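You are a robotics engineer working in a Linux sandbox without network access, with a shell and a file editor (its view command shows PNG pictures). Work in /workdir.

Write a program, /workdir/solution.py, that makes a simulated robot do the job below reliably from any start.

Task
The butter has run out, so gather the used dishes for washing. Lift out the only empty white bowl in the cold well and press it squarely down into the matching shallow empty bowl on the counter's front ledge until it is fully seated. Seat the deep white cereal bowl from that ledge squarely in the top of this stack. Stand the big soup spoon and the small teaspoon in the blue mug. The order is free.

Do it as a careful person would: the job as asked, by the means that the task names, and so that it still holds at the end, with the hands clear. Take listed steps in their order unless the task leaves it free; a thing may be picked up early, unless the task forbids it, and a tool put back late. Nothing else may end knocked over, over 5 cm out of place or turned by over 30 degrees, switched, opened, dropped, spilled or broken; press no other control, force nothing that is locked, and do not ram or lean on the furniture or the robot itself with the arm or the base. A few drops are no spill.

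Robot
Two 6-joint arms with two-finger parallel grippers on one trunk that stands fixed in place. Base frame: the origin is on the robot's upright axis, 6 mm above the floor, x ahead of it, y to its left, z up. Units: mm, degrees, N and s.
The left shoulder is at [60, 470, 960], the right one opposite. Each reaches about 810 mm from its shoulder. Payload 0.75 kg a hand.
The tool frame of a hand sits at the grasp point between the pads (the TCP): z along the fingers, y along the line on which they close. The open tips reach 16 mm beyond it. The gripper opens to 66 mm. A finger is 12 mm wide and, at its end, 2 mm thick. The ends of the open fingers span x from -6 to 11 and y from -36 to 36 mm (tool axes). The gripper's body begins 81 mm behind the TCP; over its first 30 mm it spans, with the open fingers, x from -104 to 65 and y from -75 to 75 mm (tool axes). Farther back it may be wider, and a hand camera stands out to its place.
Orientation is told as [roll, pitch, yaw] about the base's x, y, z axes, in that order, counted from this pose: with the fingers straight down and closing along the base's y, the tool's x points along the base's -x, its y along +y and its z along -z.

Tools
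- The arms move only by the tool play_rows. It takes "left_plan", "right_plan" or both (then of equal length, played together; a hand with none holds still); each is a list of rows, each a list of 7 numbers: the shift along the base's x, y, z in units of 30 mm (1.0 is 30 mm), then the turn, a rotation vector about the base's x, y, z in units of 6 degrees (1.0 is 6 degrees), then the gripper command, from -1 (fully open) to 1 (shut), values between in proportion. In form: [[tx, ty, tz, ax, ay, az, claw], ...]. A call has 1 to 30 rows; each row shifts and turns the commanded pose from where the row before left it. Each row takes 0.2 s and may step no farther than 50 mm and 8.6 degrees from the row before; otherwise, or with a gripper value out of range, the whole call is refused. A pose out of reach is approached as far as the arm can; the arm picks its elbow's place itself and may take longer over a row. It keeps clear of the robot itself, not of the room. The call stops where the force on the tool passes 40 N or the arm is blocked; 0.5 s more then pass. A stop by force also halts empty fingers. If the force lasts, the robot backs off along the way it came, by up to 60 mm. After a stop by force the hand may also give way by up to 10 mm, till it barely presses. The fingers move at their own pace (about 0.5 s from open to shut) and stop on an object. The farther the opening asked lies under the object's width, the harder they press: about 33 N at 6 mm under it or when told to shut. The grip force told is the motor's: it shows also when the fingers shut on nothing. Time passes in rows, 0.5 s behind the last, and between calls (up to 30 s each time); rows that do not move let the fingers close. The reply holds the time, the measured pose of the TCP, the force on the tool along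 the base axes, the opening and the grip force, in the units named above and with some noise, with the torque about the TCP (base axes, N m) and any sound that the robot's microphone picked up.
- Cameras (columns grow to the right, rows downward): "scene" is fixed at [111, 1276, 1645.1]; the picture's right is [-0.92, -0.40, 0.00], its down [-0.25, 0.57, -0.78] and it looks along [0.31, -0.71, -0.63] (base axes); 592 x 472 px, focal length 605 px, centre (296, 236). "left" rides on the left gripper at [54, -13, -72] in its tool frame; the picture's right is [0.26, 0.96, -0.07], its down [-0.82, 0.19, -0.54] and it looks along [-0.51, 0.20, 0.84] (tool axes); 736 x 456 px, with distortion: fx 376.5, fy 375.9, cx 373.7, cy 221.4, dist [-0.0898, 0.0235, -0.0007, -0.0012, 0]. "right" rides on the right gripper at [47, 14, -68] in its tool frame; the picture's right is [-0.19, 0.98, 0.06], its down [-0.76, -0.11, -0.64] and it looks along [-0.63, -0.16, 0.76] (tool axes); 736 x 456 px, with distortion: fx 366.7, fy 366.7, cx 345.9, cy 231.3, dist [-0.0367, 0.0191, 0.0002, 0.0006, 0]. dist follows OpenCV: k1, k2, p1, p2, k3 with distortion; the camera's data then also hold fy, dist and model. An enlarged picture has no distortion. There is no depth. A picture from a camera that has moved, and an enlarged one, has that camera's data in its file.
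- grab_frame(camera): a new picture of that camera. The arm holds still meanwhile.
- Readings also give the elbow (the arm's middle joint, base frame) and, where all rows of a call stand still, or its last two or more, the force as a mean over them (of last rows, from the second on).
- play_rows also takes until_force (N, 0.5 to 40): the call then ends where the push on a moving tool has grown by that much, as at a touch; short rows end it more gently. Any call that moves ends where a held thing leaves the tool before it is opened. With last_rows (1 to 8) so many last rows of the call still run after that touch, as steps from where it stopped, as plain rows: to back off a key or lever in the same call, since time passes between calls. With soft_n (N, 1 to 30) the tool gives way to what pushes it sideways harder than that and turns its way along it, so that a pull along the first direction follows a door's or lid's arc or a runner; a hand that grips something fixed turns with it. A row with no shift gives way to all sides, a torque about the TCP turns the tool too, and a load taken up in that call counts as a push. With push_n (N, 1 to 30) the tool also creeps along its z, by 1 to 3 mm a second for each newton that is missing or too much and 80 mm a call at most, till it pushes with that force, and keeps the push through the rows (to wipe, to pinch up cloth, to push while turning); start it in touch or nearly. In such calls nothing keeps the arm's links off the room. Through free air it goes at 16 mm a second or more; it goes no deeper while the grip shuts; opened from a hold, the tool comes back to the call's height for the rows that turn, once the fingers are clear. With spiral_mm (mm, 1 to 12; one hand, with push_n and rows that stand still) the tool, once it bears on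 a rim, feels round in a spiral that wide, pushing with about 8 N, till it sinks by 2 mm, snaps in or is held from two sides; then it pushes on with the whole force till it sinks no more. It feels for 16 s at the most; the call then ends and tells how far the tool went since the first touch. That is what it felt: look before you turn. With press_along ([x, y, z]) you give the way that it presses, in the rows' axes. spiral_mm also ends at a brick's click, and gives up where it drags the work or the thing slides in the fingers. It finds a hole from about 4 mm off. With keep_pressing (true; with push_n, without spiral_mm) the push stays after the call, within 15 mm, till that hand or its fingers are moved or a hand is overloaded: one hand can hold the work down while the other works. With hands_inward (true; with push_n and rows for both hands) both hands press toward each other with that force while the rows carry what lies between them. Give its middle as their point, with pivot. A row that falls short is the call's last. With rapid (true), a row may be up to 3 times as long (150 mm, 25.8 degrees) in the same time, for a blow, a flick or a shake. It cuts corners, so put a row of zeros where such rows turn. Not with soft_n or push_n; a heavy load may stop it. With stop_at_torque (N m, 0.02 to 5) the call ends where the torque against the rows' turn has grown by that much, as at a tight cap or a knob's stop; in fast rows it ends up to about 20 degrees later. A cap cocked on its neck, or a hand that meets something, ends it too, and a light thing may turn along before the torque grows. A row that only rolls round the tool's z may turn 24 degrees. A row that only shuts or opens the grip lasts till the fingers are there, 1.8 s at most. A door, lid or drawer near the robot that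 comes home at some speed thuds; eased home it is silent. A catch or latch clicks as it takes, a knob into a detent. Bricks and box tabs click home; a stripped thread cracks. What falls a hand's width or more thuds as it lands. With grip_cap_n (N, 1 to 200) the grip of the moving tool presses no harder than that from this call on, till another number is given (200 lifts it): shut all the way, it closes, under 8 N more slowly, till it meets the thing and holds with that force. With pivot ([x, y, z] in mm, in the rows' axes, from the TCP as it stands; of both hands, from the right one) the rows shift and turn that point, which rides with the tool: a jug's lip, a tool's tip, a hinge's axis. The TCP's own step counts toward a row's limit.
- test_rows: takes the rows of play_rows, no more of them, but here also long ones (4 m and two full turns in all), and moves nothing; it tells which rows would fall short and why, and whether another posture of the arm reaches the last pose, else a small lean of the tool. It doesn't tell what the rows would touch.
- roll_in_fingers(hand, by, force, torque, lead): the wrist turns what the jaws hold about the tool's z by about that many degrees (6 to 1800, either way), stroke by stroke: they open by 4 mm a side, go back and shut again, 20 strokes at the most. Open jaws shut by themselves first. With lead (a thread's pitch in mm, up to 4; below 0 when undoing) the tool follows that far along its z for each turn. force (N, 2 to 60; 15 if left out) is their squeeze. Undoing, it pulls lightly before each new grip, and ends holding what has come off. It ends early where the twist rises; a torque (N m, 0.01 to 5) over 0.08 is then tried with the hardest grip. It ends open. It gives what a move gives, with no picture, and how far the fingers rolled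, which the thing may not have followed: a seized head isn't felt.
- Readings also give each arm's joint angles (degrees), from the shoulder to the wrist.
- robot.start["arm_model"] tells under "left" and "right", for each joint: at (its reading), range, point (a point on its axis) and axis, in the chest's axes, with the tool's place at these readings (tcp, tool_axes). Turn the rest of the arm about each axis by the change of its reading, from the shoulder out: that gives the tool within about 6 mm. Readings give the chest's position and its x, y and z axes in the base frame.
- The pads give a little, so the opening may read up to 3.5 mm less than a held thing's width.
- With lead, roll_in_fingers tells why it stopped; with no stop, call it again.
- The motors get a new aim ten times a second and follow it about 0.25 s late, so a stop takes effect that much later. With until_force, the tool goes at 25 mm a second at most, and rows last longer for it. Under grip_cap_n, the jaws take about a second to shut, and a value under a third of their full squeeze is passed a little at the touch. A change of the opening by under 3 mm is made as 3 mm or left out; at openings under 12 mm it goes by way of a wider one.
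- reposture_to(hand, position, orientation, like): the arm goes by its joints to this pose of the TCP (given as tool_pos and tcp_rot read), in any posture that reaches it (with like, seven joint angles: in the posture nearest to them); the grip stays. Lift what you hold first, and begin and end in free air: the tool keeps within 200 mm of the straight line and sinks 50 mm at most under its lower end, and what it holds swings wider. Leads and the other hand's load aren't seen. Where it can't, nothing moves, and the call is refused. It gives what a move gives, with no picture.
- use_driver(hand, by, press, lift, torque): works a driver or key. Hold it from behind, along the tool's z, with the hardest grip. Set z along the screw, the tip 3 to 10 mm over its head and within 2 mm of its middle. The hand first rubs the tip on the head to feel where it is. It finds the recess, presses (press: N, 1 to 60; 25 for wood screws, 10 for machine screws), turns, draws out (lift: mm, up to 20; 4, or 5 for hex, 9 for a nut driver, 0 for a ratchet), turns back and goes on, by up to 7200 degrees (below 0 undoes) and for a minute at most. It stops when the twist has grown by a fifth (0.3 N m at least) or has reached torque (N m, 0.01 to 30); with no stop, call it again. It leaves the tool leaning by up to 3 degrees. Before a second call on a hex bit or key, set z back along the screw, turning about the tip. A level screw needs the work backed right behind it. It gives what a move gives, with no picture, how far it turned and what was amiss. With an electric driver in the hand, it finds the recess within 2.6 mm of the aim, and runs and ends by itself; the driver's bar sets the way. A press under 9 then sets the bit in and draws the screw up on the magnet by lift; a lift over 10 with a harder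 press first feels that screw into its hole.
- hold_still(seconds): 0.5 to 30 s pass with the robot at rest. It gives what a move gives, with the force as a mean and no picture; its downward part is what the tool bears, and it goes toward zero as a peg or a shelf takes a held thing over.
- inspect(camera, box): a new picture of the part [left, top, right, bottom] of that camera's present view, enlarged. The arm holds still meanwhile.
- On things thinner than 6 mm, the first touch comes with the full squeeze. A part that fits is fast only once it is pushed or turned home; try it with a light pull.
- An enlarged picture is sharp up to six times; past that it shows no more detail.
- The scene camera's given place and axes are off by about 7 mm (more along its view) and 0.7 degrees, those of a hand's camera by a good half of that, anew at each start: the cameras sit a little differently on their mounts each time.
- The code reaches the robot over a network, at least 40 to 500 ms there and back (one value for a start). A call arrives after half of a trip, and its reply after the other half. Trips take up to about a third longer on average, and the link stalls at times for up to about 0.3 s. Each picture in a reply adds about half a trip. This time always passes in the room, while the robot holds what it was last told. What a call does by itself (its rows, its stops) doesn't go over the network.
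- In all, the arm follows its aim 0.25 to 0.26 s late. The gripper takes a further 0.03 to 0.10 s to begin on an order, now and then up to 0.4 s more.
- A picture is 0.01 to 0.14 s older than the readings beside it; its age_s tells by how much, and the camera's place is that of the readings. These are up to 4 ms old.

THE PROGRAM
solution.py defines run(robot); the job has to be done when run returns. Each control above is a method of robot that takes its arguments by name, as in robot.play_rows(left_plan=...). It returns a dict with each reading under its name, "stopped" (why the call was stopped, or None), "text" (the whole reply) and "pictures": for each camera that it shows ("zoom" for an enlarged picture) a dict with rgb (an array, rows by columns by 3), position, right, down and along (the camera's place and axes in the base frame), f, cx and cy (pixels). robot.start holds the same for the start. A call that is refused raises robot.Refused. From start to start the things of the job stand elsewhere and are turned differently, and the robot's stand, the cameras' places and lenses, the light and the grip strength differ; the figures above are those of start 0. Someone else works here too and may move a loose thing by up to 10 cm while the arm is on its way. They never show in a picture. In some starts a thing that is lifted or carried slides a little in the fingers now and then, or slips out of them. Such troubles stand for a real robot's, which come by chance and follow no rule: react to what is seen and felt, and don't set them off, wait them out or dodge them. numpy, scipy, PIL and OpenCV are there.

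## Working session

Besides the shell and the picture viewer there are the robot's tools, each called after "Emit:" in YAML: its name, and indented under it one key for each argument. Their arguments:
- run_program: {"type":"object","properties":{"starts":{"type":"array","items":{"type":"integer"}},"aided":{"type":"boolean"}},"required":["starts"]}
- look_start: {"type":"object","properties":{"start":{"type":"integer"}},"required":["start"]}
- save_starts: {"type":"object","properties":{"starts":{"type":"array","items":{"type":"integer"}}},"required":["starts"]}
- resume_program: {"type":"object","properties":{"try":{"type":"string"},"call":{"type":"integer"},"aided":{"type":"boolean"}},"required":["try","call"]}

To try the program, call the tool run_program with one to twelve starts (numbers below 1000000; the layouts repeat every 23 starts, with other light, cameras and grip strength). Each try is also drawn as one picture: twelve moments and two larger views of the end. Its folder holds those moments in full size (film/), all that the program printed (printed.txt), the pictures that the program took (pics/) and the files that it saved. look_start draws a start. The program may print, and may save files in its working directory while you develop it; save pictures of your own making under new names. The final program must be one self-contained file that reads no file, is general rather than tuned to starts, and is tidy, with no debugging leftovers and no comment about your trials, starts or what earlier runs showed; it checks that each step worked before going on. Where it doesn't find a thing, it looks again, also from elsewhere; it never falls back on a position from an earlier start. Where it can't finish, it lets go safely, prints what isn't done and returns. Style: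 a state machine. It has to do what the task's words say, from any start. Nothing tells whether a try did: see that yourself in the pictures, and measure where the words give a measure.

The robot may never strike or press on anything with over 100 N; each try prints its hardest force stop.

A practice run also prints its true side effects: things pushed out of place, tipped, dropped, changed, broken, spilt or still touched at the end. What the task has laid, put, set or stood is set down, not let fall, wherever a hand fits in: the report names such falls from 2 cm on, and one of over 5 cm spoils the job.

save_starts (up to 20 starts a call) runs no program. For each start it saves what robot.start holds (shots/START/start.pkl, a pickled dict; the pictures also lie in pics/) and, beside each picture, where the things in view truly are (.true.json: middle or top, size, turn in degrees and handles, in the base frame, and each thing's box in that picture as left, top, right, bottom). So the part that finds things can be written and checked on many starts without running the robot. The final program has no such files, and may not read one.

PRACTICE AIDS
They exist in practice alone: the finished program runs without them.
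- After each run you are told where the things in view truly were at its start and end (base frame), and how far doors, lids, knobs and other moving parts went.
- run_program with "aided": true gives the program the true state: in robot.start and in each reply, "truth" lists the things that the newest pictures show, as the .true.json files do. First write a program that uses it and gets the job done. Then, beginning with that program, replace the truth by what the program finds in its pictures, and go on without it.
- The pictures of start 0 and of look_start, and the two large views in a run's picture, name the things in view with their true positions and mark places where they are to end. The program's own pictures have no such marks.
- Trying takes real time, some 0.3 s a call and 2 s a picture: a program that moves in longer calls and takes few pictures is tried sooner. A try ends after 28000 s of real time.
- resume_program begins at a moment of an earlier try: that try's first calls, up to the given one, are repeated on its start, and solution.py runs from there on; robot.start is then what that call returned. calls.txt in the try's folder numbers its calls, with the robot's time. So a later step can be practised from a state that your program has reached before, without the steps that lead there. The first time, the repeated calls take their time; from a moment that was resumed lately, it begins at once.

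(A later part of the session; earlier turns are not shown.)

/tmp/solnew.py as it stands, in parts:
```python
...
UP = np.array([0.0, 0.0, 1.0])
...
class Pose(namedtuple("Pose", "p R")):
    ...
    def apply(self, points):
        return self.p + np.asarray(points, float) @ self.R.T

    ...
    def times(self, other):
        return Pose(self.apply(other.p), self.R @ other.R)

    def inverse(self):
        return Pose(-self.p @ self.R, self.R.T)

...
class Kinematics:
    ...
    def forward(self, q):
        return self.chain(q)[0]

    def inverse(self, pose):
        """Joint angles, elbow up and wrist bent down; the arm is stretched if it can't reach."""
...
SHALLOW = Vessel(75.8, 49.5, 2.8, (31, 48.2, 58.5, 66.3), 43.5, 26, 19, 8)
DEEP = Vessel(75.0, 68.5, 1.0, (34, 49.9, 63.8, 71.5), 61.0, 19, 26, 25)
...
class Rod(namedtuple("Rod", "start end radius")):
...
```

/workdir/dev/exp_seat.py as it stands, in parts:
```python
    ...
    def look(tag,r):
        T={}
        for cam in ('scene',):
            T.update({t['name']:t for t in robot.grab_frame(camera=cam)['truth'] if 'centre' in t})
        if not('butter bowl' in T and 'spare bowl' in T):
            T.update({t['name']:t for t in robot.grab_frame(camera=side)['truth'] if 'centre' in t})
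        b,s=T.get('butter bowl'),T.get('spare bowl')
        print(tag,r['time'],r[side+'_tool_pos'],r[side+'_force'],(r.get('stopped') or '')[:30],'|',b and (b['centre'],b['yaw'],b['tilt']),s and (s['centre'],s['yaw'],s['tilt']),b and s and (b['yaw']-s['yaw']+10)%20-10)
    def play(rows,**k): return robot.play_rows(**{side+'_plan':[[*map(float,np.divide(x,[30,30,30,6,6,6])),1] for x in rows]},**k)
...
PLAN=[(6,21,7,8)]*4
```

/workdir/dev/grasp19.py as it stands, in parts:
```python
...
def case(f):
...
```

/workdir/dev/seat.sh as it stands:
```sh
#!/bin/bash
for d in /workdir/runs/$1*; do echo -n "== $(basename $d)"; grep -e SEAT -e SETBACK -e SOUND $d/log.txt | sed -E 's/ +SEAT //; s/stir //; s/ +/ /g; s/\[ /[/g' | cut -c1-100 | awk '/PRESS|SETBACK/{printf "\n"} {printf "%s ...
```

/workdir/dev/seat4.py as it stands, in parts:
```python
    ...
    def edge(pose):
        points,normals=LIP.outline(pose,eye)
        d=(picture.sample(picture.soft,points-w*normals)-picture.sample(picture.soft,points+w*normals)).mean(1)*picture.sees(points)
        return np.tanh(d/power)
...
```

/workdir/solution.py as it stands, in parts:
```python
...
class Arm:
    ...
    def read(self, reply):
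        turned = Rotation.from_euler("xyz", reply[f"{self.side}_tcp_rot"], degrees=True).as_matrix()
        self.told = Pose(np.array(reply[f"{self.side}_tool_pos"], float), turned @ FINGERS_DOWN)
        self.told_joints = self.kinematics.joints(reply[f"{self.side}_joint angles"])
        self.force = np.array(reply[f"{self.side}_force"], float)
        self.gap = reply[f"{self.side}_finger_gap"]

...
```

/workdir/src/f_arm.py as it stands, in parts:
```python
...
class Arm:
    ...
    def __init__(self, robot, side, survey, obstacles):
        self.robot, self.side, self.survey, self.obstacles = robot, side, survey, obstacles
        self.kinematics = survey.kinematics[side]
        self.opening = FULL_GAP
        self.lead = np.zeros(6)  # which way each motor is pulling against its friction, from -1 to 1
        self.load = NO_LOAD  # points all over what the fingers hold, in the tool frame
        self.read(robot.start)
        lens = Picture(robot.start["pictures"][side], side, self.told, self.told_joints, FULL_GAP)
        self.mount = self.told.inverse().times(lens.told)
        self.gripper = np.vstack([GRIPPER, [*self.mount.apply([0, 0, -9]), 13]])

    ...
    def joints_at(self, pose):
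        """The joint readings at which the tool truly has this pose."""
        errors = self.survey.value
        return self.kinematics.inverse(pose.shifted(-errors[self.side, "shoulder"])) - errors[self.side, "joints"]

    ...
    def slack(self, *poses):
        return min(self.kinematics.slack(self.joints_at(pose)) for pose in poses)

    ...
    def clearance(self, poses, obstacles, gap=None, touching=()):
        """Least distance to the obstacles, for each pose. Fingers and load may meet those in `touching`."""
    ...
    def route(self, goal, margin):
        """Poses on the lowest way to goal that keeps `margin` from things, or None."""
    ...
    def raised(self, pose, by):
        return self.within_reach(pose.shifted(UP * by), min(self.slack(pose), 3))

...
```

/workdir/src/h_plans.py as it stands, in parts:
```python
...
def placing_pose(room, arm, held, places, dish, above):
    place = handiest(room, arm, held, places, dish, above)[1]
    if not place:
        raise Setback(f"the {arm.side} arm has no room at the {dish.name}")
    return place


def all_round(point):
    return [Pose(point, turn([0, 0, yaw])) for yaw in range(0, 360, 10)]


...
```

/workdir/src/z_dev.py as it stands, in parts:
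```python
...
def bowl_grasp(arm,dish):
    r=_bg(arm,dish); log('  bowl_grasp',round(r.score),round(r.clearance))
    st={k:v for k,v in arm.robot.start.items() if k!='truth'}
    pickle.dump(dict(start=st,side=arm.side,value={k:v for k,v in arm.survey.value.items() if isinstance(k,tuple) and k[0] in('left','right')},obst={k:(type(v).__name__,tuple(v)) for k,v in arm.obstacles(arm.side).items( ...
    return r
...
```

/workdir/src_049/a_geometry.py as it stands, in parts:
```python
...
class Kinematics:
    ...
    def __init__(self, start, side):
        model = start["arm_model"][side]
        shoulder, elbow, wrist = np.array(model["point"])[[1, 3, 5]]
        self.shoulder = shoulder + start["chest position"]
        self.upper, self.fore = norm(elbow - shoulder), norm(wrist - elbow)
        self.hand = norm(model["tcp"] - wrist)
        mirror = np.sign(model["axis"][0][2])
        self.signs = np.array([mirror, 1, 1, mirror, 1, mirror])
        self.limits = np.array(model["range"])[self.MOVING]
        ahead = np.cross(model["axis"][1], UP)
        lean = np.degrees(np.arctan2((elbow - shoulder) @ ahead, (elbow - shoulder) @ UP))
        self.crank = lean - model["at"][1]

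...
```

```bash
cd /workdir && cut -c1-200 runs/060_start89/log.txt | sed -n '28,110p'
```

```text
  ERR shal1 [-8.6 -1.5 -0.3] cere1 [-8.1 -1.1  1.6] butt1 [-8.8 -2.3 -1.9] blue1 [-8.  -2.8  1.3] counter 908.8
  GRASP left 29 clear 28 [601.1 659.5 819.2] fingers [ 0.1 -0.4 -0.9] q [ 25.8  59.2  42.2 -18.4  80.5  28.9] turns [ 7.  -0.1] relay None
STATE take_bowl butter bowl call 20 t 33.9 cpu 8
     play 21 l 6  at [602.2 660.5 970.6] err [1.1 1.  1.3] [0.1 0.  0.6] F [-31.5 -16.7  -8.3] bend 20 gap 40.0 
     play 22 l 3  at [600.  660.7 929.9] err [-1.1  1.2  0.7] [ 0.  -0.1  0. ] F [-11.8  -5.4   0.6] bend 21 gap 40.0 
     play 23 l 2  at [601.7 659.8 895.6] err [0.6 0.3 1.3] [ 0.3 -0.3 -0.3] F [6.5 4.  5.6] bend 22 gap 40.0 
     play 24 l 2  at [601.6 659.5 864.4] err [0.5 0.  0.2] [0.1 0.1 0.1] F [6.1 3.5 6.3] bend 27 gap 40.0 
  still scene True 0.88 0.55 [ 0.1  0.2 -0.2]
     play 26 l 2  at [601.8 659.2 838.5] err [ 0.7 -0.3 -0.7] [ 0.1  0.1 -0.2] F [5.6 2.5 5.4] bend 29 gap 40.0 
     play 27 l 1  at [600.9 658.9 826.1] err [-0.2 -0.7  0.9] [ 0.1 -0.  -0.1] F [7.2 3.4 4.9] bend 31 gap 40.0 
     play 28 l 1  at [600.9 659.  818.4] err [-0.2 -0.5 -0.9] [-0.2 -0.  -0.2] F [-24.  -11.8   3.8] bend 31 gap 40.0 
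  eased -3.9 [-24.  -11.8   3.8]
     play 29 l 0  at [602.4 656.4 819.3] err   F [1.3 0.6 9.1] bend 31 gap 5.8 
     play 30 l 3  at [600.  657.2 832.3] err [ -2.4   0.8 -12. ] [0.1 1.2 0. ] F [ 5.3  2.3 -8.7] bend 29 gap 4.6 
     play 31 l 4  at [600.7 658.1 877.9] err [-1.7  1.8 -1.3] [ 0.5  0.4 -0. ] F [-6.6 -4.9 -2.5] bend 25 gap 3.9 stopped in row 4 (left hand): FORCE at 40 N 
     play 32 l 13  at [597.6 657.9 877.6] err [-10.6  -4.5 -24.5] [-3.7  7.4 -4.2] F [-32.4 -16.7  -6.4] bend 26 gap 3.9 stopped in row 3 (left hand): FORCE at 40 N 
     play 33 l 6  at [603.5 658.  940.3] err [1.  1.6 1. ] [ 0.4 -0.1  0. ] F [-21.7 -10.1  -9.7] bend 15 gap 3.4 
     play 34 l 6  at [604.4 658.2 951. ] err [  2.    1.8 -58.3] [-1.7  5.9  0.3] F [1.5 1.1 2.7] bend 17 gap 3.4 stopped in row 3 (left hand): FORCE at 40 N 
     play 35 l 13  at [614.8 661.2 957.9] err [  0.8  -0.4 -18.9] [-0.8  1.8 -0.4] F [25.5 11.9  3.8] bend 28 gap 3.3 
     play 36 l 5  at [ 602.3  657.  1021.5] err [-0.1  0.6 12.2] [ 0.5 -1.2  0.2] F [-22.8 -11.7 -13.6] bend 18 gap 3.3 
STATE carry_bowl butter bowl call 36 t 58.5 cpu 8
     play 37 l 13  at [ 595.5  655.8 1008.7] err [245.2  58.1 -63.4] [ 11.1  -5.5 -38.2] F [-31.1 -15.1 -14.9] bend 23 gap 3.3 stopped in row 3 (left hand): FORCE at 40 N 
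     play 38 l 13  at [ 604.   659.8 1010.4] err [  4.3   1.9 -22.7] [-0.5  1.8 -0.3] F [34.5 16.6  6.1] bend 34 gap 3.3 
  STOPPED stopped in row 13 (left hand): the held thing left the tool; the commanded pose is now the measured one
     play 39 l 13  at [ 410.5  609.8 1086.2] err [60.1 12.  14.1] [ 6.  -3.9 -7.3] F [-2.  -2.2 -3.1] bend 83 gap 0.0 SLIP
SETBACK Setback('the left hand has lost its hold')
STATE recover butter bowl call 39 t 66.5 cpu 8
STATE find_bowl butter bowl call 39 t 66.5 cpu 8
  ERR shal1 [-8.6 -1.5 -0.3] cere1 [-8.1 -1.1  1.6] blue1 [-8.  -2.8  1.3] counter 908.8
  GRASP left 29 clear 28 [601.1 659.5 819.2] fingers [ 0.1 -0.4 -0.9] q [ 25.8  59.2  42.2 -18.4  80.5  28.9] turns [ 7.  -0.1] relay None
STATE find_fallen_bowl butter bowl call 39 t 66.5 cpu 8
     play 40 l 9  at [ 300.7  469.9 1164.1] err [ 0.7 -0.   4. ] [-0.1 -0.4 -0.1] F [ 1.3  0.4 -9.9] bend 78 gap 0.0 
  TRUE butter bowl [718.0, 633.0, 823.0] moved [110.  44.  24.] yaw -106.0 tilt 173 z [790.0, 857.0]
    sight scene shallow bowl 0.92 1.00 [0.5 0.8 1.1] [-0.1  0.9]
    sight scene cereal bowl 1.00 0.71 [1.5 0.  1.3] [0.2 0.4]
    sight scene blue mug 0.88 1.00 [-4.7 -4.5 -6.1] [-0.2  0.4]
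    sight scene shallow bowl 0.95 1.00 [0.3 0.6 0.7] [-0.1  0.8]
    sight scene cereal bowl 1.00 1.00 [2.6 0.5 3.5] [ 0.5 -0.1]
    sight scene blue mug 0.88 1.00 [-4.9 -5.  -6.8] [-0.3  0.5]
    sight scene shallow bowl 0.95 1.00 [0.1 0.4 0.4] [-0.1  0.7]
    sight scene cereal bowl 1.00 0.78 [1.3 0.1 1.4] [0.4 0.2]
    sight scene blue mug 0.87 0.58 [-6.5 -6.7 -9.4] [-0.2  0.5]
    sight scene shallow bowl 0.98 1.00 [0.4 0.5 0.7] [-0.1  0.7]
    sight scene cereal bowl 1.00 1.00 [2.4 0.5 3.4] [ 0.5 -0.2]
    sight scene blue mug 0.88 1.00 [-0.8 -0.6 -0.7] [ 0.  -0.1]
     play 45 l 13  at [ 531.9  589.  1079.3] err [-1.  -0.3  3.5] [ 0.  -0.7 -0.5] F [-29.3  -7.8 -15.1] bend 30 gap 65.5 
     play 47 l 9  at [ 378.1  538.8 1186.8] err [ 1.6  0.6 -2.8] [0.  0.4 0.1] F [14.9  4.6  9.2] bend 53 gap 65.5 
    sight left shallow bowl 1.00 0.97 [-1.5  0.5  1.8] [ 0.2 -0.2]
    sight left cereal bowl 0.97 0.67 [-0.9 -0.8  3.2] [ 0.4 -0.1]
    sight left blue mug 0.89 0.82 [ 1.5 -6.2 -7.3] [0.6 1.1]
     play 49 l 8  at [ 488.9  569.7 1088.3] err [-1.5 -0.9  3.2] [ 0.3 -0.3  0.1] F [-27.9  -7.1 -15.8] bend 34 gap 65.5 
    sight left shallow bowl 1.00 0.47 [-0.4  0.   0.2] [0.2 0.2]
    sight left cereal bowl 0.98 0.47 [-0.2 -0.4  0.7] [0.4 0.2]
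     play 51 l 10  at [ 330.5  544.5 1208.6] err [ 1.4  0.2 -2.8] [-0.5  0.4 -0.3] F [16.6  2.4 14. ] bend 56 gap 65.5 
    sight left shallow bowl 1.00 0.85 [-1.3  0.2  1.5] [ 0.1 -0.2]
    sight left cereal bowl 0.98 0.69 [-0.6 -0.5  1.1] [0.6 0.6]
    sight left blue mug 0.83 1.00 [ 3.3 -5.7 -7.5] [0.4 1.4]
  FALLEN False [600.7 585.1 821.9] 0.0 {'name': 'butter bowl', 'centre': [718.0, 633.0, 823.0], 'size': [147.0, 145.0, 50.0], 'yaw': -106.0, 'tilt': 173, 'foot_top_z': [790.0, 857.0]}
  GRASP left 29 clear 28 [601.1 659.5 819.2] fingers [ 0.1 -0.4 -0.9] q [ 25.9  58.9  42.6 -18.3  80.3  28.9] turns [ 7.  -0.1] relay None
STATE square_bowl butter bowl call 52 t 132.5 cpu 70
     play 53 l 5  at [ 300.2  470.2 1160.9] err [0.2 0.3 0.8] [ 0.4 -0.2  0.5] F [11.2 -0.3  8.7] bend 79 gap 65.5 
    sight scene butter bowl 0.80 1.00 [ -7.   -4.  -14.7] [ 1.  -1.6]
  top tilt [0.8 0.8] true 173
STATE press_bowl butter bowl call 54 t 144.6 cpu 70
     play 55 l 9  at [ 399.   541.8 1028.8] err [-1.3  0.1  2.3] [-0.2 -0.3 -0.3] F [ 2.  -0.6  7.7] bend 87 gap 0.0 
     play 56 l 4  at [400.8 542.6 963.4] err [0.5 1.  0.4] [0.  0.2 0.4] F [1.  1.  6.6] bend 96 gap 0.0 
     play 57 l 1  at [400.5 540.3 949. ] err [ 0.2 -1.3 -1. ] [0.1 0.2 0.1] F [2.6 0.5 6.3] bend 98 gap 0.0 
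  SEAT PRESS b lean1 z931.3 th3/-110t173 base[403 543]y-89
     play 59 l 0 {'push_n': 18, 'press_along': [0, 0, -1]} at [401.1 541.  931.3] err   F [ 2.5 -0.8 26.3] bend 101 gap 0.0 
  pressed 18 at -6.6
  TRUE spare bowl [405.0, 545.0, 933.0] moved [2. 2. 0.] yaw -89.0 tilt 0 z [908.0, 958.0]
  SEAT stir z931.6 th3/-110t173 base[405 545]y-89
  SEAT stir z931.4 th2/-110t173 base[404 544]y-88
  SEAT stir z931.3 th2/-110t173 base[404 544]y-88
     play 66 l 3  at [396.5 539.4 947.3] err [ -4.6  -2.2 -14.1] [-0.6  2.   0.1] F [-0.8  1.7 -9.7] bend 99 gap 0.0 
     play 67 l 7  at [ 402.4  541.2 1020.1] err [ 1.2 -0.4  0.3] [-0.1  0.2 -0.1] F [-0.4 -0.1 -9.2] bend 89 gap 0.0 
     play 68 l 9  at [ 300.8  470.4 1161.3] err [0.8 0.5 1.2] [ 0.2 -0.3  0.1] F [  1.1   2.2 -10.3] bend 79 gap 0.0 
    sight scene butter bowl 0.84 1.00 [ -6.8  -4.2 -11.1] [ 1.1 -1.8]
  top tilt [0.5 0.6] true 173
STATE find_bowl cereal bowl call 69 t 179.5 cpu 71
     play 70 l 12  at [ 349.4  705.3 1191.2] err [-0.5 -1.1  2.2] [ 0.2 -0.6 -0. ] F [-16.1 -14.9 -20.1] bend 38 gap 65.8 
    sight left cereal bowl 0.99 0.84 [-0.5 -0.3  2.8] [0.2 0.7]
  bowl_grasp 32 38
```

```bash
cd /workdir && for f in runs/0[2-6]*/log.txt; do awk -v f=$(basename $(dirname $f)) '/^STATE/{s=$3} /pressed 18 at/{print f, s, $4}' $f; done > /tmp/pressed.txt; python - <<'E'
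import numpy as np, collections
rows=[l.split() for l in open('/tmp/pressed.txt')]
for k in ('butter','cereal'):
    v=np.array([float(r[2]) for r in rows if r[1]==k]); print(k,len(v),np.percentile(v,[0,2,10,50,90,98,100]))
    print([(r[0],r[2]) for r in rows if r[1]==k and (float(r[2])<-2 or float(r[2])>4.5)])
d=collections.defaultdict(dict)
for r in rows: d[r[0]][r[1]]=float(r[2])
v=np.array([x['cereal']-x['butter'] for x in d.values() if len(x)==2]); print(np.percentile(v,[0,2,10,50,90,98,100]))
E
grep -l "FALLEN" runs/*/log.txt | while read f; do echo "$f: $(grep FALLEN $f | grep -v ERR | sed -E "s/\{'name': //; s/'size.*'tilt'/tilt/; s/, 'foot.*//" | cut -c1-110 | tr '\n' ';')"; done
```

```text
butter 161 [-6.6  -3.3  -2.2  -0.4   1.9   3.78  5.6 ]
[('020_start59', '-2.3'), ('020_start62', '-2.2'), ('023_start82', '-2.9'), ('032_start87', '-3.2'), ('033_start88', '-2.2'), ('034_start88', '-2.4'), ('038_start97', '-2.6'), ('039_start88', '-3.3'), ('041_start97', '-3.3'), ('044_start59', '-2.1'), ('044_start82', '-3.7'), ('045_start128', '-2.1'), ('046_start59', '-2.5'), ('047_start24', '5.6'), ('047_start59', '-2.3'), ('048_start59', '-2.3'), ('048_start82', '-3.6'), ('048_start82', '-3.2'), ('048_start82', '-2.7'), ('056_start151', '-2.8'), ('060_start89', '-6.6')]
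cereal 114 [-5.5   -1.648 -0.07   1.5    3.4    4.422  6.8  ]
[('044_start82', '-2.4'), ('047_start24', '6.8'), ('060_start89', '-5.5')]
[-1.7 -0.9  0.2  1.9  3.1  3.6  5.7]
runs/013_start0/log.txt:   FALLEN False [321.9 796.5 966.6] 0.0 'cereal bowl', 'centre': [411.0, 621.0, 943.0], tilt: 0;
runs/015_start1/log.txt:   FALLEN True [ 651.4 -263.7  793.4] 13.2 'butter bowl', 'centre': [645.0, -275.0, 792.0], tilt: 15;  FALLEN True [ 645.5 -282.7  795.8] 0.0 'butter bowl', 'centre': [641.0, -295.0, 783.0], tilt: 0;
runs/017_start42/log.txt:   FALLEN True [708.1 630.9 814. ] 1.5 'butter bowl', 'centre': [706.0, 632.0, 797.0], tilt: 0;
runs/019_start51/log.txt:   FALLEN True [725.1 312.8 806.2] 0.7 'butter bowl', 'centre': [724.0, 311.0, 784.0], tilt: 0;  FALLEN True [429.1 452.4 960.8] 0.3 'cereal bowl', 'centre': [424.0, 454.0, 927.0], tilt: 0;
runs/019_start52/log.txt:   FALLEN True [ 628.3 -366.5  804.5] 0.9 'butter bowl', 'centre': [628.0, -368.0, 781.0], tilt: 0;  FALLEN True [ 459.1 -210.7  960.9] 0.6 'cereal bowl', 'centre': [459.0, -211.0, 924.0], tilt: 0;
runs/020_start57/log.txt:   FALLEN True [622.  397.4 838.4] 24.7 'butter bowl', 'centre': [625.0, 409.0, 809.0], tilt: 24;
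runs/021_start67/log.txt:   FALLEN True [641.  691.9 818.7] 21.0 'butter bowl', 'centre': [635.0, 700.0, 798.0], tilt: 21;  FALLEN True [611.1 802.2 813.7] 3.7 'butter bowl', 'centre': [605.0, 802.0, 790.0], tilt: 3;
runs/026_start77/log.txt:   FALLEN True [698.6 420.4 812.2] 0.6 'butter bowl', 'centre': [703.0, 423.0, 798.0], tilt: 0;  FALLEN True [740.2 321.9 800.2] 1.7 'butter bowl', 'centre': [742.0, 323.0, 781.0], tilt: 0;
runs/032_start96/log.txt:   FALLEN True [720.4 332.2 829.7] 0.2 'butter bowl', 'centre': [721.0, 337.0, 800.0], tilt: 0;
runs/034_start88/log.txt:   FALLEN True [706.3 631.2 818.3] 4.0 'butter bowl', 'centre': [709.0, 630.0, 797.0], tilt: 0;
runs/035_start78/log.txt:   FALLEN True [610.4 644.7 976.3] 0.3 'cereal bowl', 'centre': [609.0, 646.0, 937.0], tilt: 0;
runs/035_start94/log.txt:   FALLEN True [ 700.4 -284.4  821.7] 18.4 'butter bowl', 'centre': [702.0, -272.0, 799.0], tilt: 17;
runs/035_start96/log.txt:   FALLEN True [512.8 462.5 982. ] 0.3 'cereal bowl', 'centre': [513.0, 465.0, 943.0], tilt: 0;
runs/035_start99/log.txt:   FALLEN True [ 654.8 -158.6  825.5] 13.3 'butter bowl', 'centre': [660.0, -158.0, 807.0], tilt: 13;
runs/038_start93/log.txt:   FALLEN True [ 602.8 -301.7  804.9] 0.9 'butter bowl', 'centre': [606.0, -298.0, 783.0], tilt: 0;  FALLEN True [ 413.4 -145.4  963.8] 1.1 'cereal bowl', 'centre': [416.0, -144.0, 927.0], tilt: 0;
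runs/038_start96/log.txt:   FALLEN True [725.1 323.5 825.3] 0.8 'butter bowl', 'centre': [728.0, 322.0, 800.0], tilt: 0;  FALLEN True [514.6 474.2 979.5] 1.0 'cereal bowl', 'centre': [516.0, 472.0, 943.0], tilt: 0;
runs/038_start97/log.txt:   FALLEN True [711.5 299.9 810.4] 0.2 'butter bowl', 'centre': [713.0, 301.0, 784.0], tilt: 0;  FALLEN True [478.5 415.6 959.2] 1.2 'cereal bowl', 'centre': [479.0, 415.0, 927.0], tilt: 0;
runs/039_start88/log.txt:   FALLEN True [716.1 627.3 817.7] 3.9 'butter bowl', 'centre': [719.0, 626.0, 797.0], tilt: 0;  FALLEN True [726.7 626.  818.8] 6.0 'butter bowl', 'centre': [728.0, 625.0, 797.0], tilt: 0;  FALLEN True [508.5 799.7 975.7] 1.1 'cereal bowl', 'centre': [509.0, 799.0, 940.0], tilt: 0;  FALLEN True [527.9 885.3 979.1] 0.5 'cereal bowl', 'centre': [529.0, 885.0, 940.0], tilt: 0;
runs/039_start96/log.txt:   FALLEN True [715.9 335.5 829.4] 0.2 'butter bowl', 'centre': [717.0, 340.0, 800.0], tilt: 0;  FALLEN True [721.5 337.1 829.5] 0.4 'butter bowl', 'centre': [723.0, 342.0, 800.0], tilt: 0;  FALLEN True [512.5 472.4 981.2] 1.0 'cereal bowl', 'centre': [515.0, 471.0, 943.0], tilt: 0;  FALLEN True [512.5 467.2 983.1] 0.2 'cereal bowl', 'centre': [512.0, 471.0, 943.0], tilt: 0;
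runs/040_start90/log.txt:   FALLEN True [377.3 722.6 974.2] 8.7 'cereal bowl', 'centre': [375.0, 716.0, 935.0], tilt: 8;
runs/040_start91/log.txt:   FALLEN True [513.5 346.2 974.8] 12.9 'cereal bowl', 'centre': [508.0, 339.0, 937.0], tilt: 13;
runs/040_start93/log.txt:   FALLEN True [ 406.6 -191.8  972.4] 30.5 'cereal bowl', 'centre': [401.0, -210.0, 940.0], tilt: 34;
runs/040_start97/log.txt:   FALLEN True [503.3 369.  971.9] 24.1 'cereal bowl', 'centre': [502.0, 356.0, 937.0], tilt: 23;
runs/040_start98/log.txt:   FALLEN True [ 409.2 -249.   965. ] 7.0 'cereal bowl', 'centre': [408.0, -255.0, 928.0], tilt: 7;
runs/040_start99/log.txt:   FALLEN True [ 376.7 -222.4  983.6] 21.9 'cereal bowl', 'centre': [389.0, -231.0, 952.0], tilt: 22;
runs/041_start91/log.txt:   FALLEN True [691.9 231.  809.1] 0.2 'butter bowl', 'centre': [688.0, 236.0, 787.0], tilt: 0;
runs/041_start93/log.txt:   FALLEN True [ 648.7 -224.3  824.5] 3.6 'butter bowl', 'centre': [652.0, -224.0, 800.0], tilt: 0;  FALLEN True [ 492.1 -282.2  954. ] 25.9 'butter bowl', 'centre': [484.0, -285.0, 930.0], tilt: 26;
runs/041_start96/log.txt:   FALLEN True [735.3 333.1 823.6] 0.9 'butter bowl', 'centre': [737.0, 331.0, 800.0], tilt: 0;
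runs/041_start97/log.txt:   FALLEN True [690.3 287.  810.2] 0.2 'butter bowl', 'centre': [691.0, 289.0, 784.0], tilt: 0;
runs/041_start98/log.txt:   FALLEN True [ 630.1 -375.7  808.8] 0.7 'butter bowl', 'centre': [626.0, -373.0, 781.0], tilt: 0;
runs/041_start99/log.txt:   FALLEN True [ 628.9 -281.7  820.2] 0.2 'butter bowl', 'centre': [634.0, -276.0, 798.0], tilt: 0;
runs/044_start101/log.txt:   FALLEN True [599.1 699.6 975.8] 0.7 'cereal bowl', 'centre': [596.0, 703.0, 937.0], tilt: 0;  FALLEN False [599.9 698.1 977. ] 0.2 'cereal bowl', 'centre': [561.0, 471.0, 952.0], tilt: 0;
runs/044_start105/log.txt:   FALLEN False [449.6 304.2 964.3] 0.0 'cereal bowl', 'centre': [443.0, 131.0, 944.0], tilt: 5;
runs/044_start110/log.txt:   FALLEN False [445.5 -36.7 976.5] 0.0 'cereal bowl', 'centre': [398.0, -303.0, 956.0], tilt: 0;
runs/044_start128/log.txt:   FALLEN False [448.8 307.6 968.6] 0.0 'cereal bowl', 'centre': [435.0, 136.0, 949.0], tilt: 9;
runs/044_start59/log.txt:   FALLEN True [422.2 228.7 941. ] 20.4 'cereal bowl', 'centre': [447.0, 155.0, 959.0], tilt: 27;  FALLEN True [452.2 142.  990. ] 27.1 'cereal bowl', 'centre': [447.0, 155.0, 959.0], tilt: 27;  FALLEN True [456.5 127.4 988.9] 3.8 'cereal bowl', 'centre': [444.0, 133.0, 949.0], tilt: 4;
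runs/044_start82/log.txt:   FALLEN True [646.8 204.3 804.7] 1.6 'butter bowl', 'centre': [637.0, 197.0, 784.0], tilt: 0;  FALLEN False [451.8 307.8 965.6] 0.0 'cereal bowl', 'centre': [449.0, 132.0, 942.0], tilt: 0;
runs/045_start105/log.txt:   FALLEN False [456.6 401.8 963. ] 0.0 'cereal bowl', 'centre': [444.0, 135.0, 942.0], tilt: 2;
runs/045_start128/log.txt:   FALLEN True [366.3 284.3 970.6] 1.1 'cereal bowl', 'centre': [358.0, 287.0, 927.0], tilt: 0;
runs/045_start17/log.txt:   FALLEN False [462.3 603.5 975. ] 0.0 'cereal bowl', 'centre': [411.0, 377.0, 952.0], tilt: 0;
runs/045_start3/log.txt:   FALLEN False [434.2 528.1 961.8] 0.0 'cereal bowl', 'centre': [367.0, 319.0, 948.0], tilt: 3;
runs/045_start59/log.txt:   FALLEN False [451.2 305.9 961.6] 0.0 'cereal bowl', 'centre': [441.0, 134.0, 942.0], tilt: 1;
runs/045_start7/log.txt:   FALLEN False [ 447.4 -135.   979.5] 0.0 'cereal bowl', 'centre': [459.0, -341.0, 959.0], tilt: 7;
runs/046_start1/log.txt:   FALLEN True [ 363.2 -364.7 1055.2] 33.8 'cereal bowl', 'centre': [380.0, -256.0, 952.0], tilt: 13;  FALLEN True [ 401.8 -152.1  905.1] 10.4 'cereal bowl', 'centre': [380.0, -256.0, 952.0], tilt: 13;
runs/046_start10/log.txt:   FALLEN False [ 423.8 -171.2  968.7] 0.0 'cereal bowl', 'centre': [407.0, -360.0, 947.0], tilt: 0;
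runs/046_start12/log.txt:   FALLEN True [473.9 441.9 977.7] 19.2 'cereal bowl', 'centre': [470.0, 431.0, 940.0], tilt: 19;
runs/046_start20/log.txt:   FALLEN False [403.2 724.8 978. ] 0.0 'cereal bowl', 'centre': [398.0, 541.0, 957.0], tilt: 0;
runs/046_start4/log.txt:   FALLEN False [519.2 464.2 980. ] 0.0 'cereal bowl', 'centre': [493.0, 314.0, 973.0], tilt: 17;
runs/046_start59/log.txt:   FALLEN True [408.5 497.5 838.6] 25.6 'cereal bowl', 'centre': [460.0, 261.0, 938.0], tilt: 24;
runs/047_start1/log.txt:   FALLEN False [ 416.7 -145.1  965.3] 0.0 'cereal bowl', 'centre': [381.0, -324.0, 946.0], tilt: 3;
runs/047_start24/log.txt:   FALLEN False [ 418.4 -143.4  954.5] 0.0 'cereal bowl', 'centre': [375.0, -318.0, 947.0], tilt: 4;
runs/047_start27/log.txt:   FALLEN True [ 509.4  354.4 1008.6] 16.1 'cereal bowl', 'centre': [507.0, 375.0, 970.0], tilt: 16;  FALLEN True [514.4 464.1 981.2] 0.1 'cereal bowl', 'centre': [514.0, 469.0, 943.0], tilt: 0;
runs/047_start4/log.txt:   FALLEN True [532.5 430.9 979.6] 0.5 'cereal bowl', 'centre': [532.0, 438.0, 943.0], tilt: 0;  FALLEN True [569.  478.4 977.9] 0.6 'cereal bowl', 'centre': [569.0, 485.0, 943.0], tilt: 0;
runs/047_start59/log.txt:   FALLEN True [402.2 252.8 974.1] 27.2 'cereal bowl', 'centre': [405.0, 248.0, 940.0], tilt: 34;  FALLEN True [403.2 249.9 976.3] 22.2 'cereal bowl', 'centre': [405.0, 248.0, 940.0], tilt: 34;  FALLEN True [402.6 249.5 976.8] 20.9 'cereal bowl', 'centre': [405.0, 247.0, 940.0], tilt: 33;  FALLEN True [401.7 248.7 977.2] 19.7 'cereal bowl', 'centre': [404.0, 247.0, 940.0], tilt: 33;  FALLEN True [400.6 248.9 977.1] 18.6 'cereal bowl', 'centre': [404.0, 247.0, 940.0], tilt: 33;
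runs/048_start14/log.txt:   FALLEN True [ 3.8 -1.8  4.6] 3.3 'butter bowl', 'centre': [639.0, 415.0, 794.0], tilt: 0;  FALLEN True [ 2.6 -1.3  4. ] 19.5 'cereal bowl', 'centre': [418.0, 473.0, 946.0], tilt: 19;
runs/048_start59/log.txt:   FALLEN True [ 4.8 -8.7  4.7] 0.6 'butter bowl', 'centre': [660.0, 179.0, 784.0], tilt: 0;  FALLEN True [ 7.3 -3.5  5.9] 15.4 'cereal bowl', 'centre': [417.0, 253.0, 935.0], tilt: 16;
runs/048_start82/log.txt:   FALLEN True [12.1  0.1  4.4] 2.4 'butter bowl', 'centre': [659.0, 173.0, 784.0], tilt: 0;  FALLEN True [11.2 -0.4  3.4] 30.8 'cereal bowl', 'centre': [431.0, 252.0, 940.0], tilt: 31;  FALLEN True [11.9  0.5  3.2] 7.7 'cereal bowl', 'centre': [412.0, 265.0, 931.0], tilt: 8;
runs/048_start9/log.txt:   FALLEN True [ 2.1 -1.9  3. ] 26.3 'cereal bowl', 'centre': [582.0, 593.0, 949.0], tilt: 27;
runs/048_start93/log.txt:   FALLEN True [-1.9 -2.   3.9] 2.2 'butter bowl', 'centre': [614.0, -287.0, 783.0], tilt: 0;  FALLEN True [-1.6 -2.3  4. ] 0.7 'cereal bowl', 'centre': [418.0, -143.0, 927.0], tilt: 0;  FALLEN True [-0.9 -1.2  3.6] 20.0 'cereal bowl', 'centre': [394.0, -207.0, 937.0], tilt: 21;
runs/055_start135/log.txt:   FALLEN False [599.5 587.9 822. ] 0.0 'butter bowl', 'centre': [406.0, 541.0, 942.0], tilt: 3;
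runs/055_start156/log.txt:   FALLEN True [ 664.6 -309.9  821. ] 0.8 'butter bowl', 'centre': [665.0, -305.0, 798.0], tilt: 0;
runs/060_start89/log.txt:   FALLEN False [600.7 585.1 821.9] 0.0 'butter bowl', 'centre': [718.0, 633.0, 823.0], tilt: 173;
```

```bash
cd /workdir && cat dev/grasp20.py | head -40; grep -n "SHALLOW =\|DEEP =\|class Vessel" -A3 src/c_vessels.py | head -50; grep -n "^8[01] \|^ *8[01][ :]" runs/060_start75/calls.txt | cut -c1-200; for f in runs/0[345]*/log.txt; do awk '/^STATE/{s=$2" "$3} s=="take_bowl cereal" && /play/{g=$NF} /STATE carry_bowl cereal/{printf "%s ", g}' $f; done
```

```text
from grasp19 import *
sys.path.insert(0,'/tmp'); import solnew
for f in sorted(sum([glob.glob(f'/workdir/runs/{a}*/g*.pkl') for a in sys.argv[1:]],[])):
    arm,D,ob,G=case(f); D.shape=DEEP if 'cereal' in D.name else SHALLOW
    if 'cereal' in D.name: continue
    a,b=bowl_grasp(arm,D),solnew.bowl_grasp(arm,D); print(f[23:-9],f'{a.score:.0f}/{a.clearance:.0f} -> {b.score:.0f}/{b.clearance:.0f} d{norm(a.pose.p-b.pose.p):.0f}',end='; ')
7:class Vessel:
8-    """The shape of something round. Its place is the middle of its rim."""
9-
10-    def __init__(self, radius, height, lip, wall=(), depth=0.0, slant=0.0, bite=0.0, nesting=0.0):
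--
44:SHALLOW = Vessel(75.8, 49.5, 2.8, (31, 48.2, 58.5, 66.3), 43.5, 26, 19, 8)
45:DEEP = Vessel(75.0, 68.5, 1.0, (34, 49.9, 63.8, 71.5), 61.0, 19, 26, 25)
46-MUG = Vessel(39.0, 95.0, 0.5)
47-
48-# A vessel as one picture shows it. `support` is the share of the seen outline that has an edge on it,
80:80 137.2 s play_rows
81:81 138.8 s play_rows
10.9 10.8 11.1 9.9 10.2 10.8 9.9 9.9 9.9 9.6 10.7 10.1 9.8 9.7 10.9 10.8 10.1 9.6 19.9 19.9 19.9 9.4 9.4 9.4 9.8 10.8 10.0 9.8 10.6 11.3 2.9 9.9 10.6 9.9 10.1 10.1 10.9 9.9 9.9 10.9 9.8 10.7 11.0 10.4 3.6 10.1 10.1 9.8 3.0 9.9 9.9 9.9 10.1 10.1 10.1 9.7 10.8 10.8 4.9 10.6 10.8 11.0 9.9 10.7 10.6 11.2 9.9 11.0 10.2 11.2 10.0 10.1 9.9 10.1 
```

```bash
cd /workdir && cat dev/grasp19.py | head -30; ls runs/0[56]*/g*.pkl | wc -l; sed -n '/^class Drum/,/^class Counter/p' src/*.py | head -50
```

```text
import sys,pickle,glob,time
sys.path.insert(0,'/workdir')
import solution_049 as S
from solution_049 import *
np.set_printoptions(precision=1,suppress=True,linewidth=200)
def case(f):
    G=pickle.load(open(f,'rb'))
    class R:
        start=G['start']
        class Refused(Exception): pass
    room=Room(R()); room.survey.value.update(G['value']); arm=room.arms[G['side']]
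    ob={k:getattr(S,t)(*v) for k,(t,v) in G['obst'].items()}; arm.obstacles=lambda side:ob
    class D: pose=Pose(*G['pose']); shape=SHALLOW; name=G['name']
    return arm,D,ob,G
if __name__=='__main__':
  for f in sorted(glob.glob('/workdir/runs/056_start157/g*.pkl'))[::5]:
    arm,D,ob,G=case(f); t=time.time(); g=bowl_grasp(arm,D)
    print(f[-8:],D.pose.p,G['value']['left','joints'],round(g.score),round(g.clearance),g.pose.p,round(arm.slack(g.pose),1),round(time.time()-t,1),{k:round(arm.clearance([g.pose,arm.raised(g.pose,50)],{k:v},RIM_GAP,[D.name,'food']).min()) for k,v in ob.items()})
    best={}
    for flip,az,st,pi,sk in itertools.product((1,-1),range(-90,91,10),(0,15,30,45),range(-50,51,10),(-25,0,25)):
        pose,_=rim_pinch(D,flip,az,st,pi,sk)
        if arm.slack(pose)<.5: continue
        c=arm.clearance([pose,arm.raised(pose,50)],ob,RIM_GAP,[D.name,'food']).min()
        if c>best.get((flip,az),(-99,))[0]: best[flip,az]=(round(c),st,pi,sk)
    print({k:v for k,v in best.items() if v[0]>-3})
21
class Drum(namedtuple("Drum", "top radius")):
    """An upright cylinder from `top` downward."""

    def distance(self, points):
        out, above = norm(level(points - self.top)) - self.radius, points[..., 2] - self.top[2]
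        return np.where((out > 0) & (above > 0), np.hypot(out, above), np.maximum(out, above))


class Rod(namedtuple("Rod", "start end radius")):
    def distance(self, points):
        span = self.end - self.start
        share = np.clip((points - self.start) @ span / (span @ span), 0, 1)
        return norm(points - self.start - share[..., None] * span) - self.radius


class Counter(namedtuple("Counter", "edge inward")):
```

```bash
cd /workdir/dev && cat > carry21.py <<'E'
from grasp19 import *
import collections
for f in sorted(glob.glob('/workdir/runs/060*/g*.pkl')):
    arm,D,ob,G=case(f); cer='cereal' in D.name; D.shape=DEEP if cer else SHALLOW
    g=bowl_grasp(arm,D); ob.pop(D.name,None); sn='butter bowl' if cer else 'shallow bowl'
    arm.load=g.held.apply(D.shape.skin); arm.gap=8
    def put(p):
        arm.told_joints=arm.joints_at(p); arm.told=arm.kinematics.forward(arm.told_joints)
    put(arm.raised(g.pose,50 if cer else 190))
    class St: name=sn; rim=ob[sn].top
    class Rm:
        spoons=[]; mug=None
        obstacles=staticmethod(lambda side:ob); sight_line=staticmethod(lambda p:Rod(p,np.array(G['start']['pictures']['scene']['position'],float),0))
    place=placing_pose(Rm,arm,g.held,all_round(St.rim+UP*D.shape.nesting),St,80); goal=arm.raised(place.times(g.held.inverse()),110)
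    out=[]
    for m in (20,35,45):
        ps=arm.route(goal,m)
        if not ps: out.append(f'{m}: none'); continue
        c=arm.clearance(ps,{k:v for k,v in ob.items() if k!='counter'})
        low=[p.apply(arm.load)[:,2].min()-ob['counter'].edge[2] for p in ps]
        out.append(f'{m}: n{len(ps)} c0 {c[0]:.0f} min {c.min():.0f}@{c.argmin()} end {c[-1]:.0f} low {low[0]:.0f}..{max(low):.0f} slack {arm.slack(*ps):.0f}')
    print(f[19:-9],D.name[:3],' | '.join(out))
E
python carry21.py
```

```text
tart157 but 20: n15 c0 47 min 27@5 end 68 low 55..120 slack 17 | 35: n15 c0 57 min 57@0 end 69 low 60..120 slack 8 | 45: n15 c0 57 min 57@0 end 69 low 60..120 slack 8
tart157 cer 20: n11 c0 48 min 23@3 end 67 low 59..128 slack 18 | 35: n11 c0 53 min 37@3 end 67 low 63..128 slack 10 | 45: n13 c0 70 min 55@4 end 67 low 70..148 slack 5
tart69 but 20: n15 c0 70 min 32@6 end 61 low 47..118 slack 22 | 35: n15 c0 85 min 61@14 end 61 low 58..137 slack 11 | 45: n15 c0 85 min 61@14 end 61 low 58..137 slack 11
tart69 cer 20: n16 c0 57 min 31@8 end 66 low 48..124 slack 12 | 35: n18 c0 69 min 49@8 end 66 low 62..144 slack 4 | 45: n18 c0 69 min 49@8 end 66 low 62..144 slack 4
tart75 but 20: n16 c0 63 min 34@4 end 68 low 14..163 slack 3 | 35: n18 c0 63 min 57@5 end 68 low 14..193 slack 3 | 45: n18 c0 63 min 57@5 end 68 low 14..193 slack 3
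tart75 cer 20: n22 c0 56 min 24@6 end 67 low 65..146 slack 4 | 35: n26 c0 56 min 47@7 end 67 low 65..171 slack 3 | 45: n26 c0 56 min 47@7 end 67 low 65..171 slack 3
tart77 but 20: n13 c0 71 min 30@6 end 66 low 43..120 slack 22 | 35: n13 c0 82 min 56@9 end 66 low 49..120 slack 15 | 45: n13 c0 82 min 56@9 end 66 low 49..120 slack 15
tart77 cer 20: n24 c0 47 min 25@11 end 66 low 52..126 slack 12 | 35: n26 c0 64 min 41@10 end 66 low 66..146 slack 7 | 45: n30 c0 64 min 61@9 end 66 low 66..171 slack 4
tart77 cer 20: n18 c0 70 min 34@10 end 66 low 52..126 slack 10 | 35: n20 c0 83 min 52@10 end 66 low 67..146 slack 4 | 45: n20 c0 83 min 52@10 end 66 low 67..146 slack 4
tart78 but 20: n12 c0 45 min 23@2 end 68 low 7..119 slack 9 | 35: n14 c0 54 min 37@3 end 68 low 12..139 slack 3 | 45: n18 c0 54 min 53@4 end 68 low 12..164 slack 3
tart78 cer 20: n9 c0 42 min 20@2 end 67 low 59..126 slack 19 | 35: n11 c0 64 min 38@3 end 67 low 71..146 slack 12 | 45: n15 c0 64 min 63@5 end 67 low 71..170 slack 4
tart89 but 20: n13 c0 55 min 28@5 end 68 low 41..117 slack 23 | 35: n13 c0 66 min 66@0 end 69 low 50..125 slack 15 | 45: n13 c0 66 min 66@0 end 69 low 50..125 slack 15
tart89 cer 20: n9 c0 42 min 22@2 end 67 low 59..123 slack 19 | 35: n11 c0 66 min 40@3 end 67 low 71..143 slack 16 | 45: n15 c0 66 min 64@4 end 67 low 71..168 slack 15
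```

```bash
cd /workdir/dev && sed -e 's/^import collections/import inspect,textwrap\nsrc=textwrap.dedent(inspect.getsource(Arm.route)).replace("Pose(start.p + share * (goal.p - start.p), pose.R)","Pose(start.p + share * (goal.p - start.p + (1 - share) * UP * K * abs(goal.p[2] - start.p[2])), pose.R)")\nexec(src,S.__dict__); Arm.route=S.route/' -e 's/for m in (20,35,45):/for S.K,m in ((1,20),(1.5,20),(1,35)):/' carry21.py > carry22.py && python carry22.py
```

```text
tart157 but 20: n15 c0 50 min 41@4 end 68 low 59..120 slack 15 | 20: n15 c0 51 min 48@4 end 68 low 61..120 slack 15 | 35: n15 c0 50 min 41@4 end 68 low 59..120 slack 15
tart157 cer 20: n11 c0 53 min 38@3 end 67 low 65..128 slack 15 | 20: n11 c0 55 min 46@3 end 67 low 68..130 slack 14 | 35: n11 c0 53 min 38@3 end 67 low 65..128 slack 15
tart69 but 20: n15 c0 73 min 47@6 end 61 low 51..118 slack 21 | 20: n15 c0 74 min 54@6 end 61 low 53..118 slack 21 | 35: n15 c0 73 min 47@6 end 61 low 51..118 slack 21
tart69 cer 20: n16 c0 59 min 48@7 end 66 low 52..124 slack 10 | 20: n16 c0 60 min 57@7 end 66 low 55..124 slack 10 | 35: n16 c0 59 min 48@7 end 66 low 52..124 slack 10
tart75 but 20: n12 c0 63 min 24@2 end 68 low 14..138 slack 4 | 20: n12 c0 63 min 28@2 end 68 low 14..138 slack 4 | 35: n16 c0 63 min 42@4 end 68 low 14..163 slack 3
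tart75 cer 20: n22 c0 56 min 37@5 end 67 low 65..146 slack 4 | 20: n20 c0 39 min 25@4 end 67 low 54..126 slack 12 | 35: n22 c0 56 min 37@5 end 67 low 65..146 slack 4
tart77 but 20: n13 c0 74 min 46@5 end 66 low 48..120 slack 21 | 20: n13 c0 75 min 53@5 end 66 low 50..120 slack 21 | 35: n13 c0 74 min 46@5 end 66 low 48..120 slack 21
tart77 cer 20: n24 c0 49 min 39@8 end 66 low 55..126 slack 10 | 20: n24 c0 50 min 45@3 end 66 low 56..126 slack 10 | 35: n24 c0 49 min 39@8 end 66 low 55..126 slack 10
tart77 cer 20: n18 c0 72 min 51@9 end 66 low 56..126 slack 9 | 20: n18 c0 72 min 60@9 end 66 low 58..126 slack 8 | 35: n18 c0 72 min 51@9 end 66 low 56..126 slack 9
tart78 but 20: n12 c0 45 min 23@2 end 68 low 7..119 slack 9 | 20: n12 c0 45 min 23@2 end 68 low 7..119 slack 9 | 35: n14 c0 54 min 37@3 end 68 low 12..139 slack 3
tart78 cer 20: n9 c0 45 min 35@2 end 67 low 67..126 slack 18 | 20: n9 c0 47 min 43@2 end 67 low 70..129 slack 14 | 35: n9 c0 45 min 35@2 end 67 low 67..126 slack 18
tart89 but 20: n13 c0 58 min 42@5 end 68 low 45..117 slack 22 | 20: n13 c0 59 min 50@5 end 68 low 48..118 slack 21 | 35: n13 c0 58 min 42@5 end 68 low 45..117 slack 22
tart89 cer 20: n9 c0 46 min 36@2 end 67 low 66..123 slack 18 | 20: n9 c0 48 min 43@1 end 67 low 70..125 slack 18 | 35: n9 c0 46 min 36@2 end 67 low 66..123 slack 18
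```

```bash
cd /workdir && cat dev/exp_seat.py; dev/seat.sh 060 | cut -c1-330; for s in 78 157 69; do grep -m1 "'push_n': 18" runs/060_start$s/log.txt | cut -c1-150; done
```

```text
import numpy as np
def run(robot):
    r=robot.start
    side=min(('left','right'),key=lambda s:r[s+'_tool_pos'][2])
    def look(tag,r):
        T={}
        for cam in ('scene',):
            T.update({t['name']:t for t in robot.grab_frame(camera=cam)['truth'] if 'centre' in t})
        if not('butter bowl' in T and 'spare bowl' in T):
            T.update({t['name']:t for t in robot.grab_frame(camera=side)['truth'] if 'centre' in t})
        b,s=T.get('butter bowl'),T.get('spare bowl')
        print(tag,r['time'],r[side+'_tool_pos'],r[side+'_force'],(r.get('stopped') or '')[:30],'|',b and (b['centre'],b['yaw'],b['tilt']),s and (s['centre'],s['yaw'],s['tilt']),b and s and (b['yaw']-s['yaw']+10)%20-10)
    def play(rows,**k): return robot.play_rows(**{side+'_plan':[[*map(float,np.divide(x,[30,30,30,6,6,6])),1] for x in rows]},**k)
    Z=[0]*6
    look('start',r)
    o=np.subtract(r[side+'_tool_pos'][:2],[60,470 if side=='left' else -470]); o=o/np.linalg.norm(o); B=np.array([o,[-o[1],o[0]]])
    def stir(rr,rt,per,f):
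        k=np.arange(31); a=2*np.pi*k/per; e=np.interp(k,[0,2,20,29],[0,1,1,0])
        p=np.column_stack([np.cos(a)*e*rr,np.sin(a)*e*rt])@B
        look(f'stir {rr} {rt} per{per} f{f}',play([[*d,0,0,0,0] for d in np.diff(p,axis=0)],push_n=f,press_along=[0,0,-1]))
    for v in PLAN: stir(*v)
    play([[0,0,20,0,0,0]]*5)
PLAN=[(6,21,7,8)]*4
== 060_start157
PRESS b lean1 z940.7 th-7/11t0 base[513 607]y-78; z940.6 th-7/11t0 base[514 608]y-77; z940.4 th-6/11t0 base[515 611]y-77; 
PRESS c lean1 z947.0 th0/9t0 C[1 1 15]t0 base[515 611]y-77; 
== 060_start69
PRESS b lean1 z926.8 th7/10t0 base[411 622]y-51; z925.2 th0/8t0 base[413 622]y-50; z925.1 th0/8t0 base[414 623]y-48; 
PRESS c lean1 z932.8 th0/8t0 C[1 1 16]t0 base[414 623]y-48; 
== 060_start75
PRESS b lean1 z925.3 th0/8t0 base[450 -394]y179; z925.4 th0/8t0 base[454 -391]y-180; z925.5 th0/9t0 base[456 -389]y-179; 
PRESS c lean1 z933.3 th0/8t0 C[1 -1 16]t0 base[450 -424]y-150; 
== 060_start77
PRESS b lean1 z924.9 th0/8t0 base[500 291]y-90; z925.0 th0/8t0 base[501 291]y-90; z925.1 th0/8t0 base[503 290]y-90; 
SETBACK Setback('the cereal bowl is not seen where it was'); 
PRESS c lean1 z932.9 th0/8t0 C[1 1 16]t0 base[503 290]y-90; 
== 060_start78
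PRESS b lean1 z940.6 th-9/10t0 base[562 470]y-86; z940.6 th-9/10t0 base[563 469]y-86; z940.6 th-9/10t0 base[564 469]y-86; 
PRESS c lean4 z948.7 th-9/10t0 C[0 0 16]t0 base[564 469]y-86; 
== 060_start89
SETBACK Setback('the left hand has lost its hold'); 
PRESS b lean1 z931.3 th3/-110t173 base[403 543]y-89; z931.6 th3/-110t173 base[405 545]y-89; z931.4 th2/-110t173 base[404 544]y-88; z931.3 th2/-110t173 base[404 544]y-88; 
PRESS c lean1 z939.7 th2/-110t173 C[-313 -89 125]t0 base[405 544]y-88; 
     play 73 l 0 {'push_n': 18, 'press_along': [0, 0, -1]} at [566.8 467.2 940.6] err   F [ 4.2  0.1 22.5] bend 57 gap 0.0 
     play 57 l 0 {'push_n': 18, 'press_along': [0, 0, -1]} at [517.4 607.4 940.7] err   F [ 6.   1.5 24.8] bend 66 gap 0.0 
     play 54 l 0 {'push_n': 18, 'press_along': [0, 0, -1]} at [417.5 625.  926.8] err   F [ 2.7  1.4 24.1] bend 92 gap 0.0 
```

```bash
cd /workdir && cp solution.py /tmp/solution_keep.py && python - <<'E'
s=open('dev/exp_seat.py').read()
a=s.index("    for v in PLAN")
s=s[:a]+'''    p0=np.array(r[side+'_tool_pos'],float); now=[r]
    def go(p,n=2):
        now[0]=play([[*(p-now[0][side+'_tool_pos'])/n,0,0,0]]*n+[Z])
    def rim(ang,by):
        d=np.append(np.array([np.cos(np.radians(ang)),np.sin(np.radians(ang))])@B,0)
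        cmd=p0+d*72+[0,0,56]
        now[0]=play([[*(cmd-state['cmd'])/6,0,0,0]]*6+[Z]); state['cmd']=cmd
        n=0
        while now[0][side+'_tool_pos'][2]>p0[2]+44.5-by and n<16:
            now[0]=play([[0,0,-2,0,0,0]]); n+=1
        low=now[0][side+'_tool_pos'][2]-p0[2]; f=now[0][side+'_force'][2]
        now[0]=play([[0,0,n,0,0,0]]*2+[Z])
        look(f'rim {ang} by{by} n{n} low {low:.1f} f{f}',now[0])
    now[0]=play([[0,0,14,0,0,0]]*5+[Z]); state={'cmd':np.array(now[0][side+'_tool_pos'],float)}
    print(state['cmd']-p0)
    for ang,by in ((0,3),(180,3),(90,3),(270,3),(0,7),(180,7)): rim(ang,by)
    play([[0,0,20,0,0,0]]*3)
'''
open('dev/exp_rock.py','w').write(s)
E
cp dev/exp_rock.py solution.py
```

```text
(no output)
```

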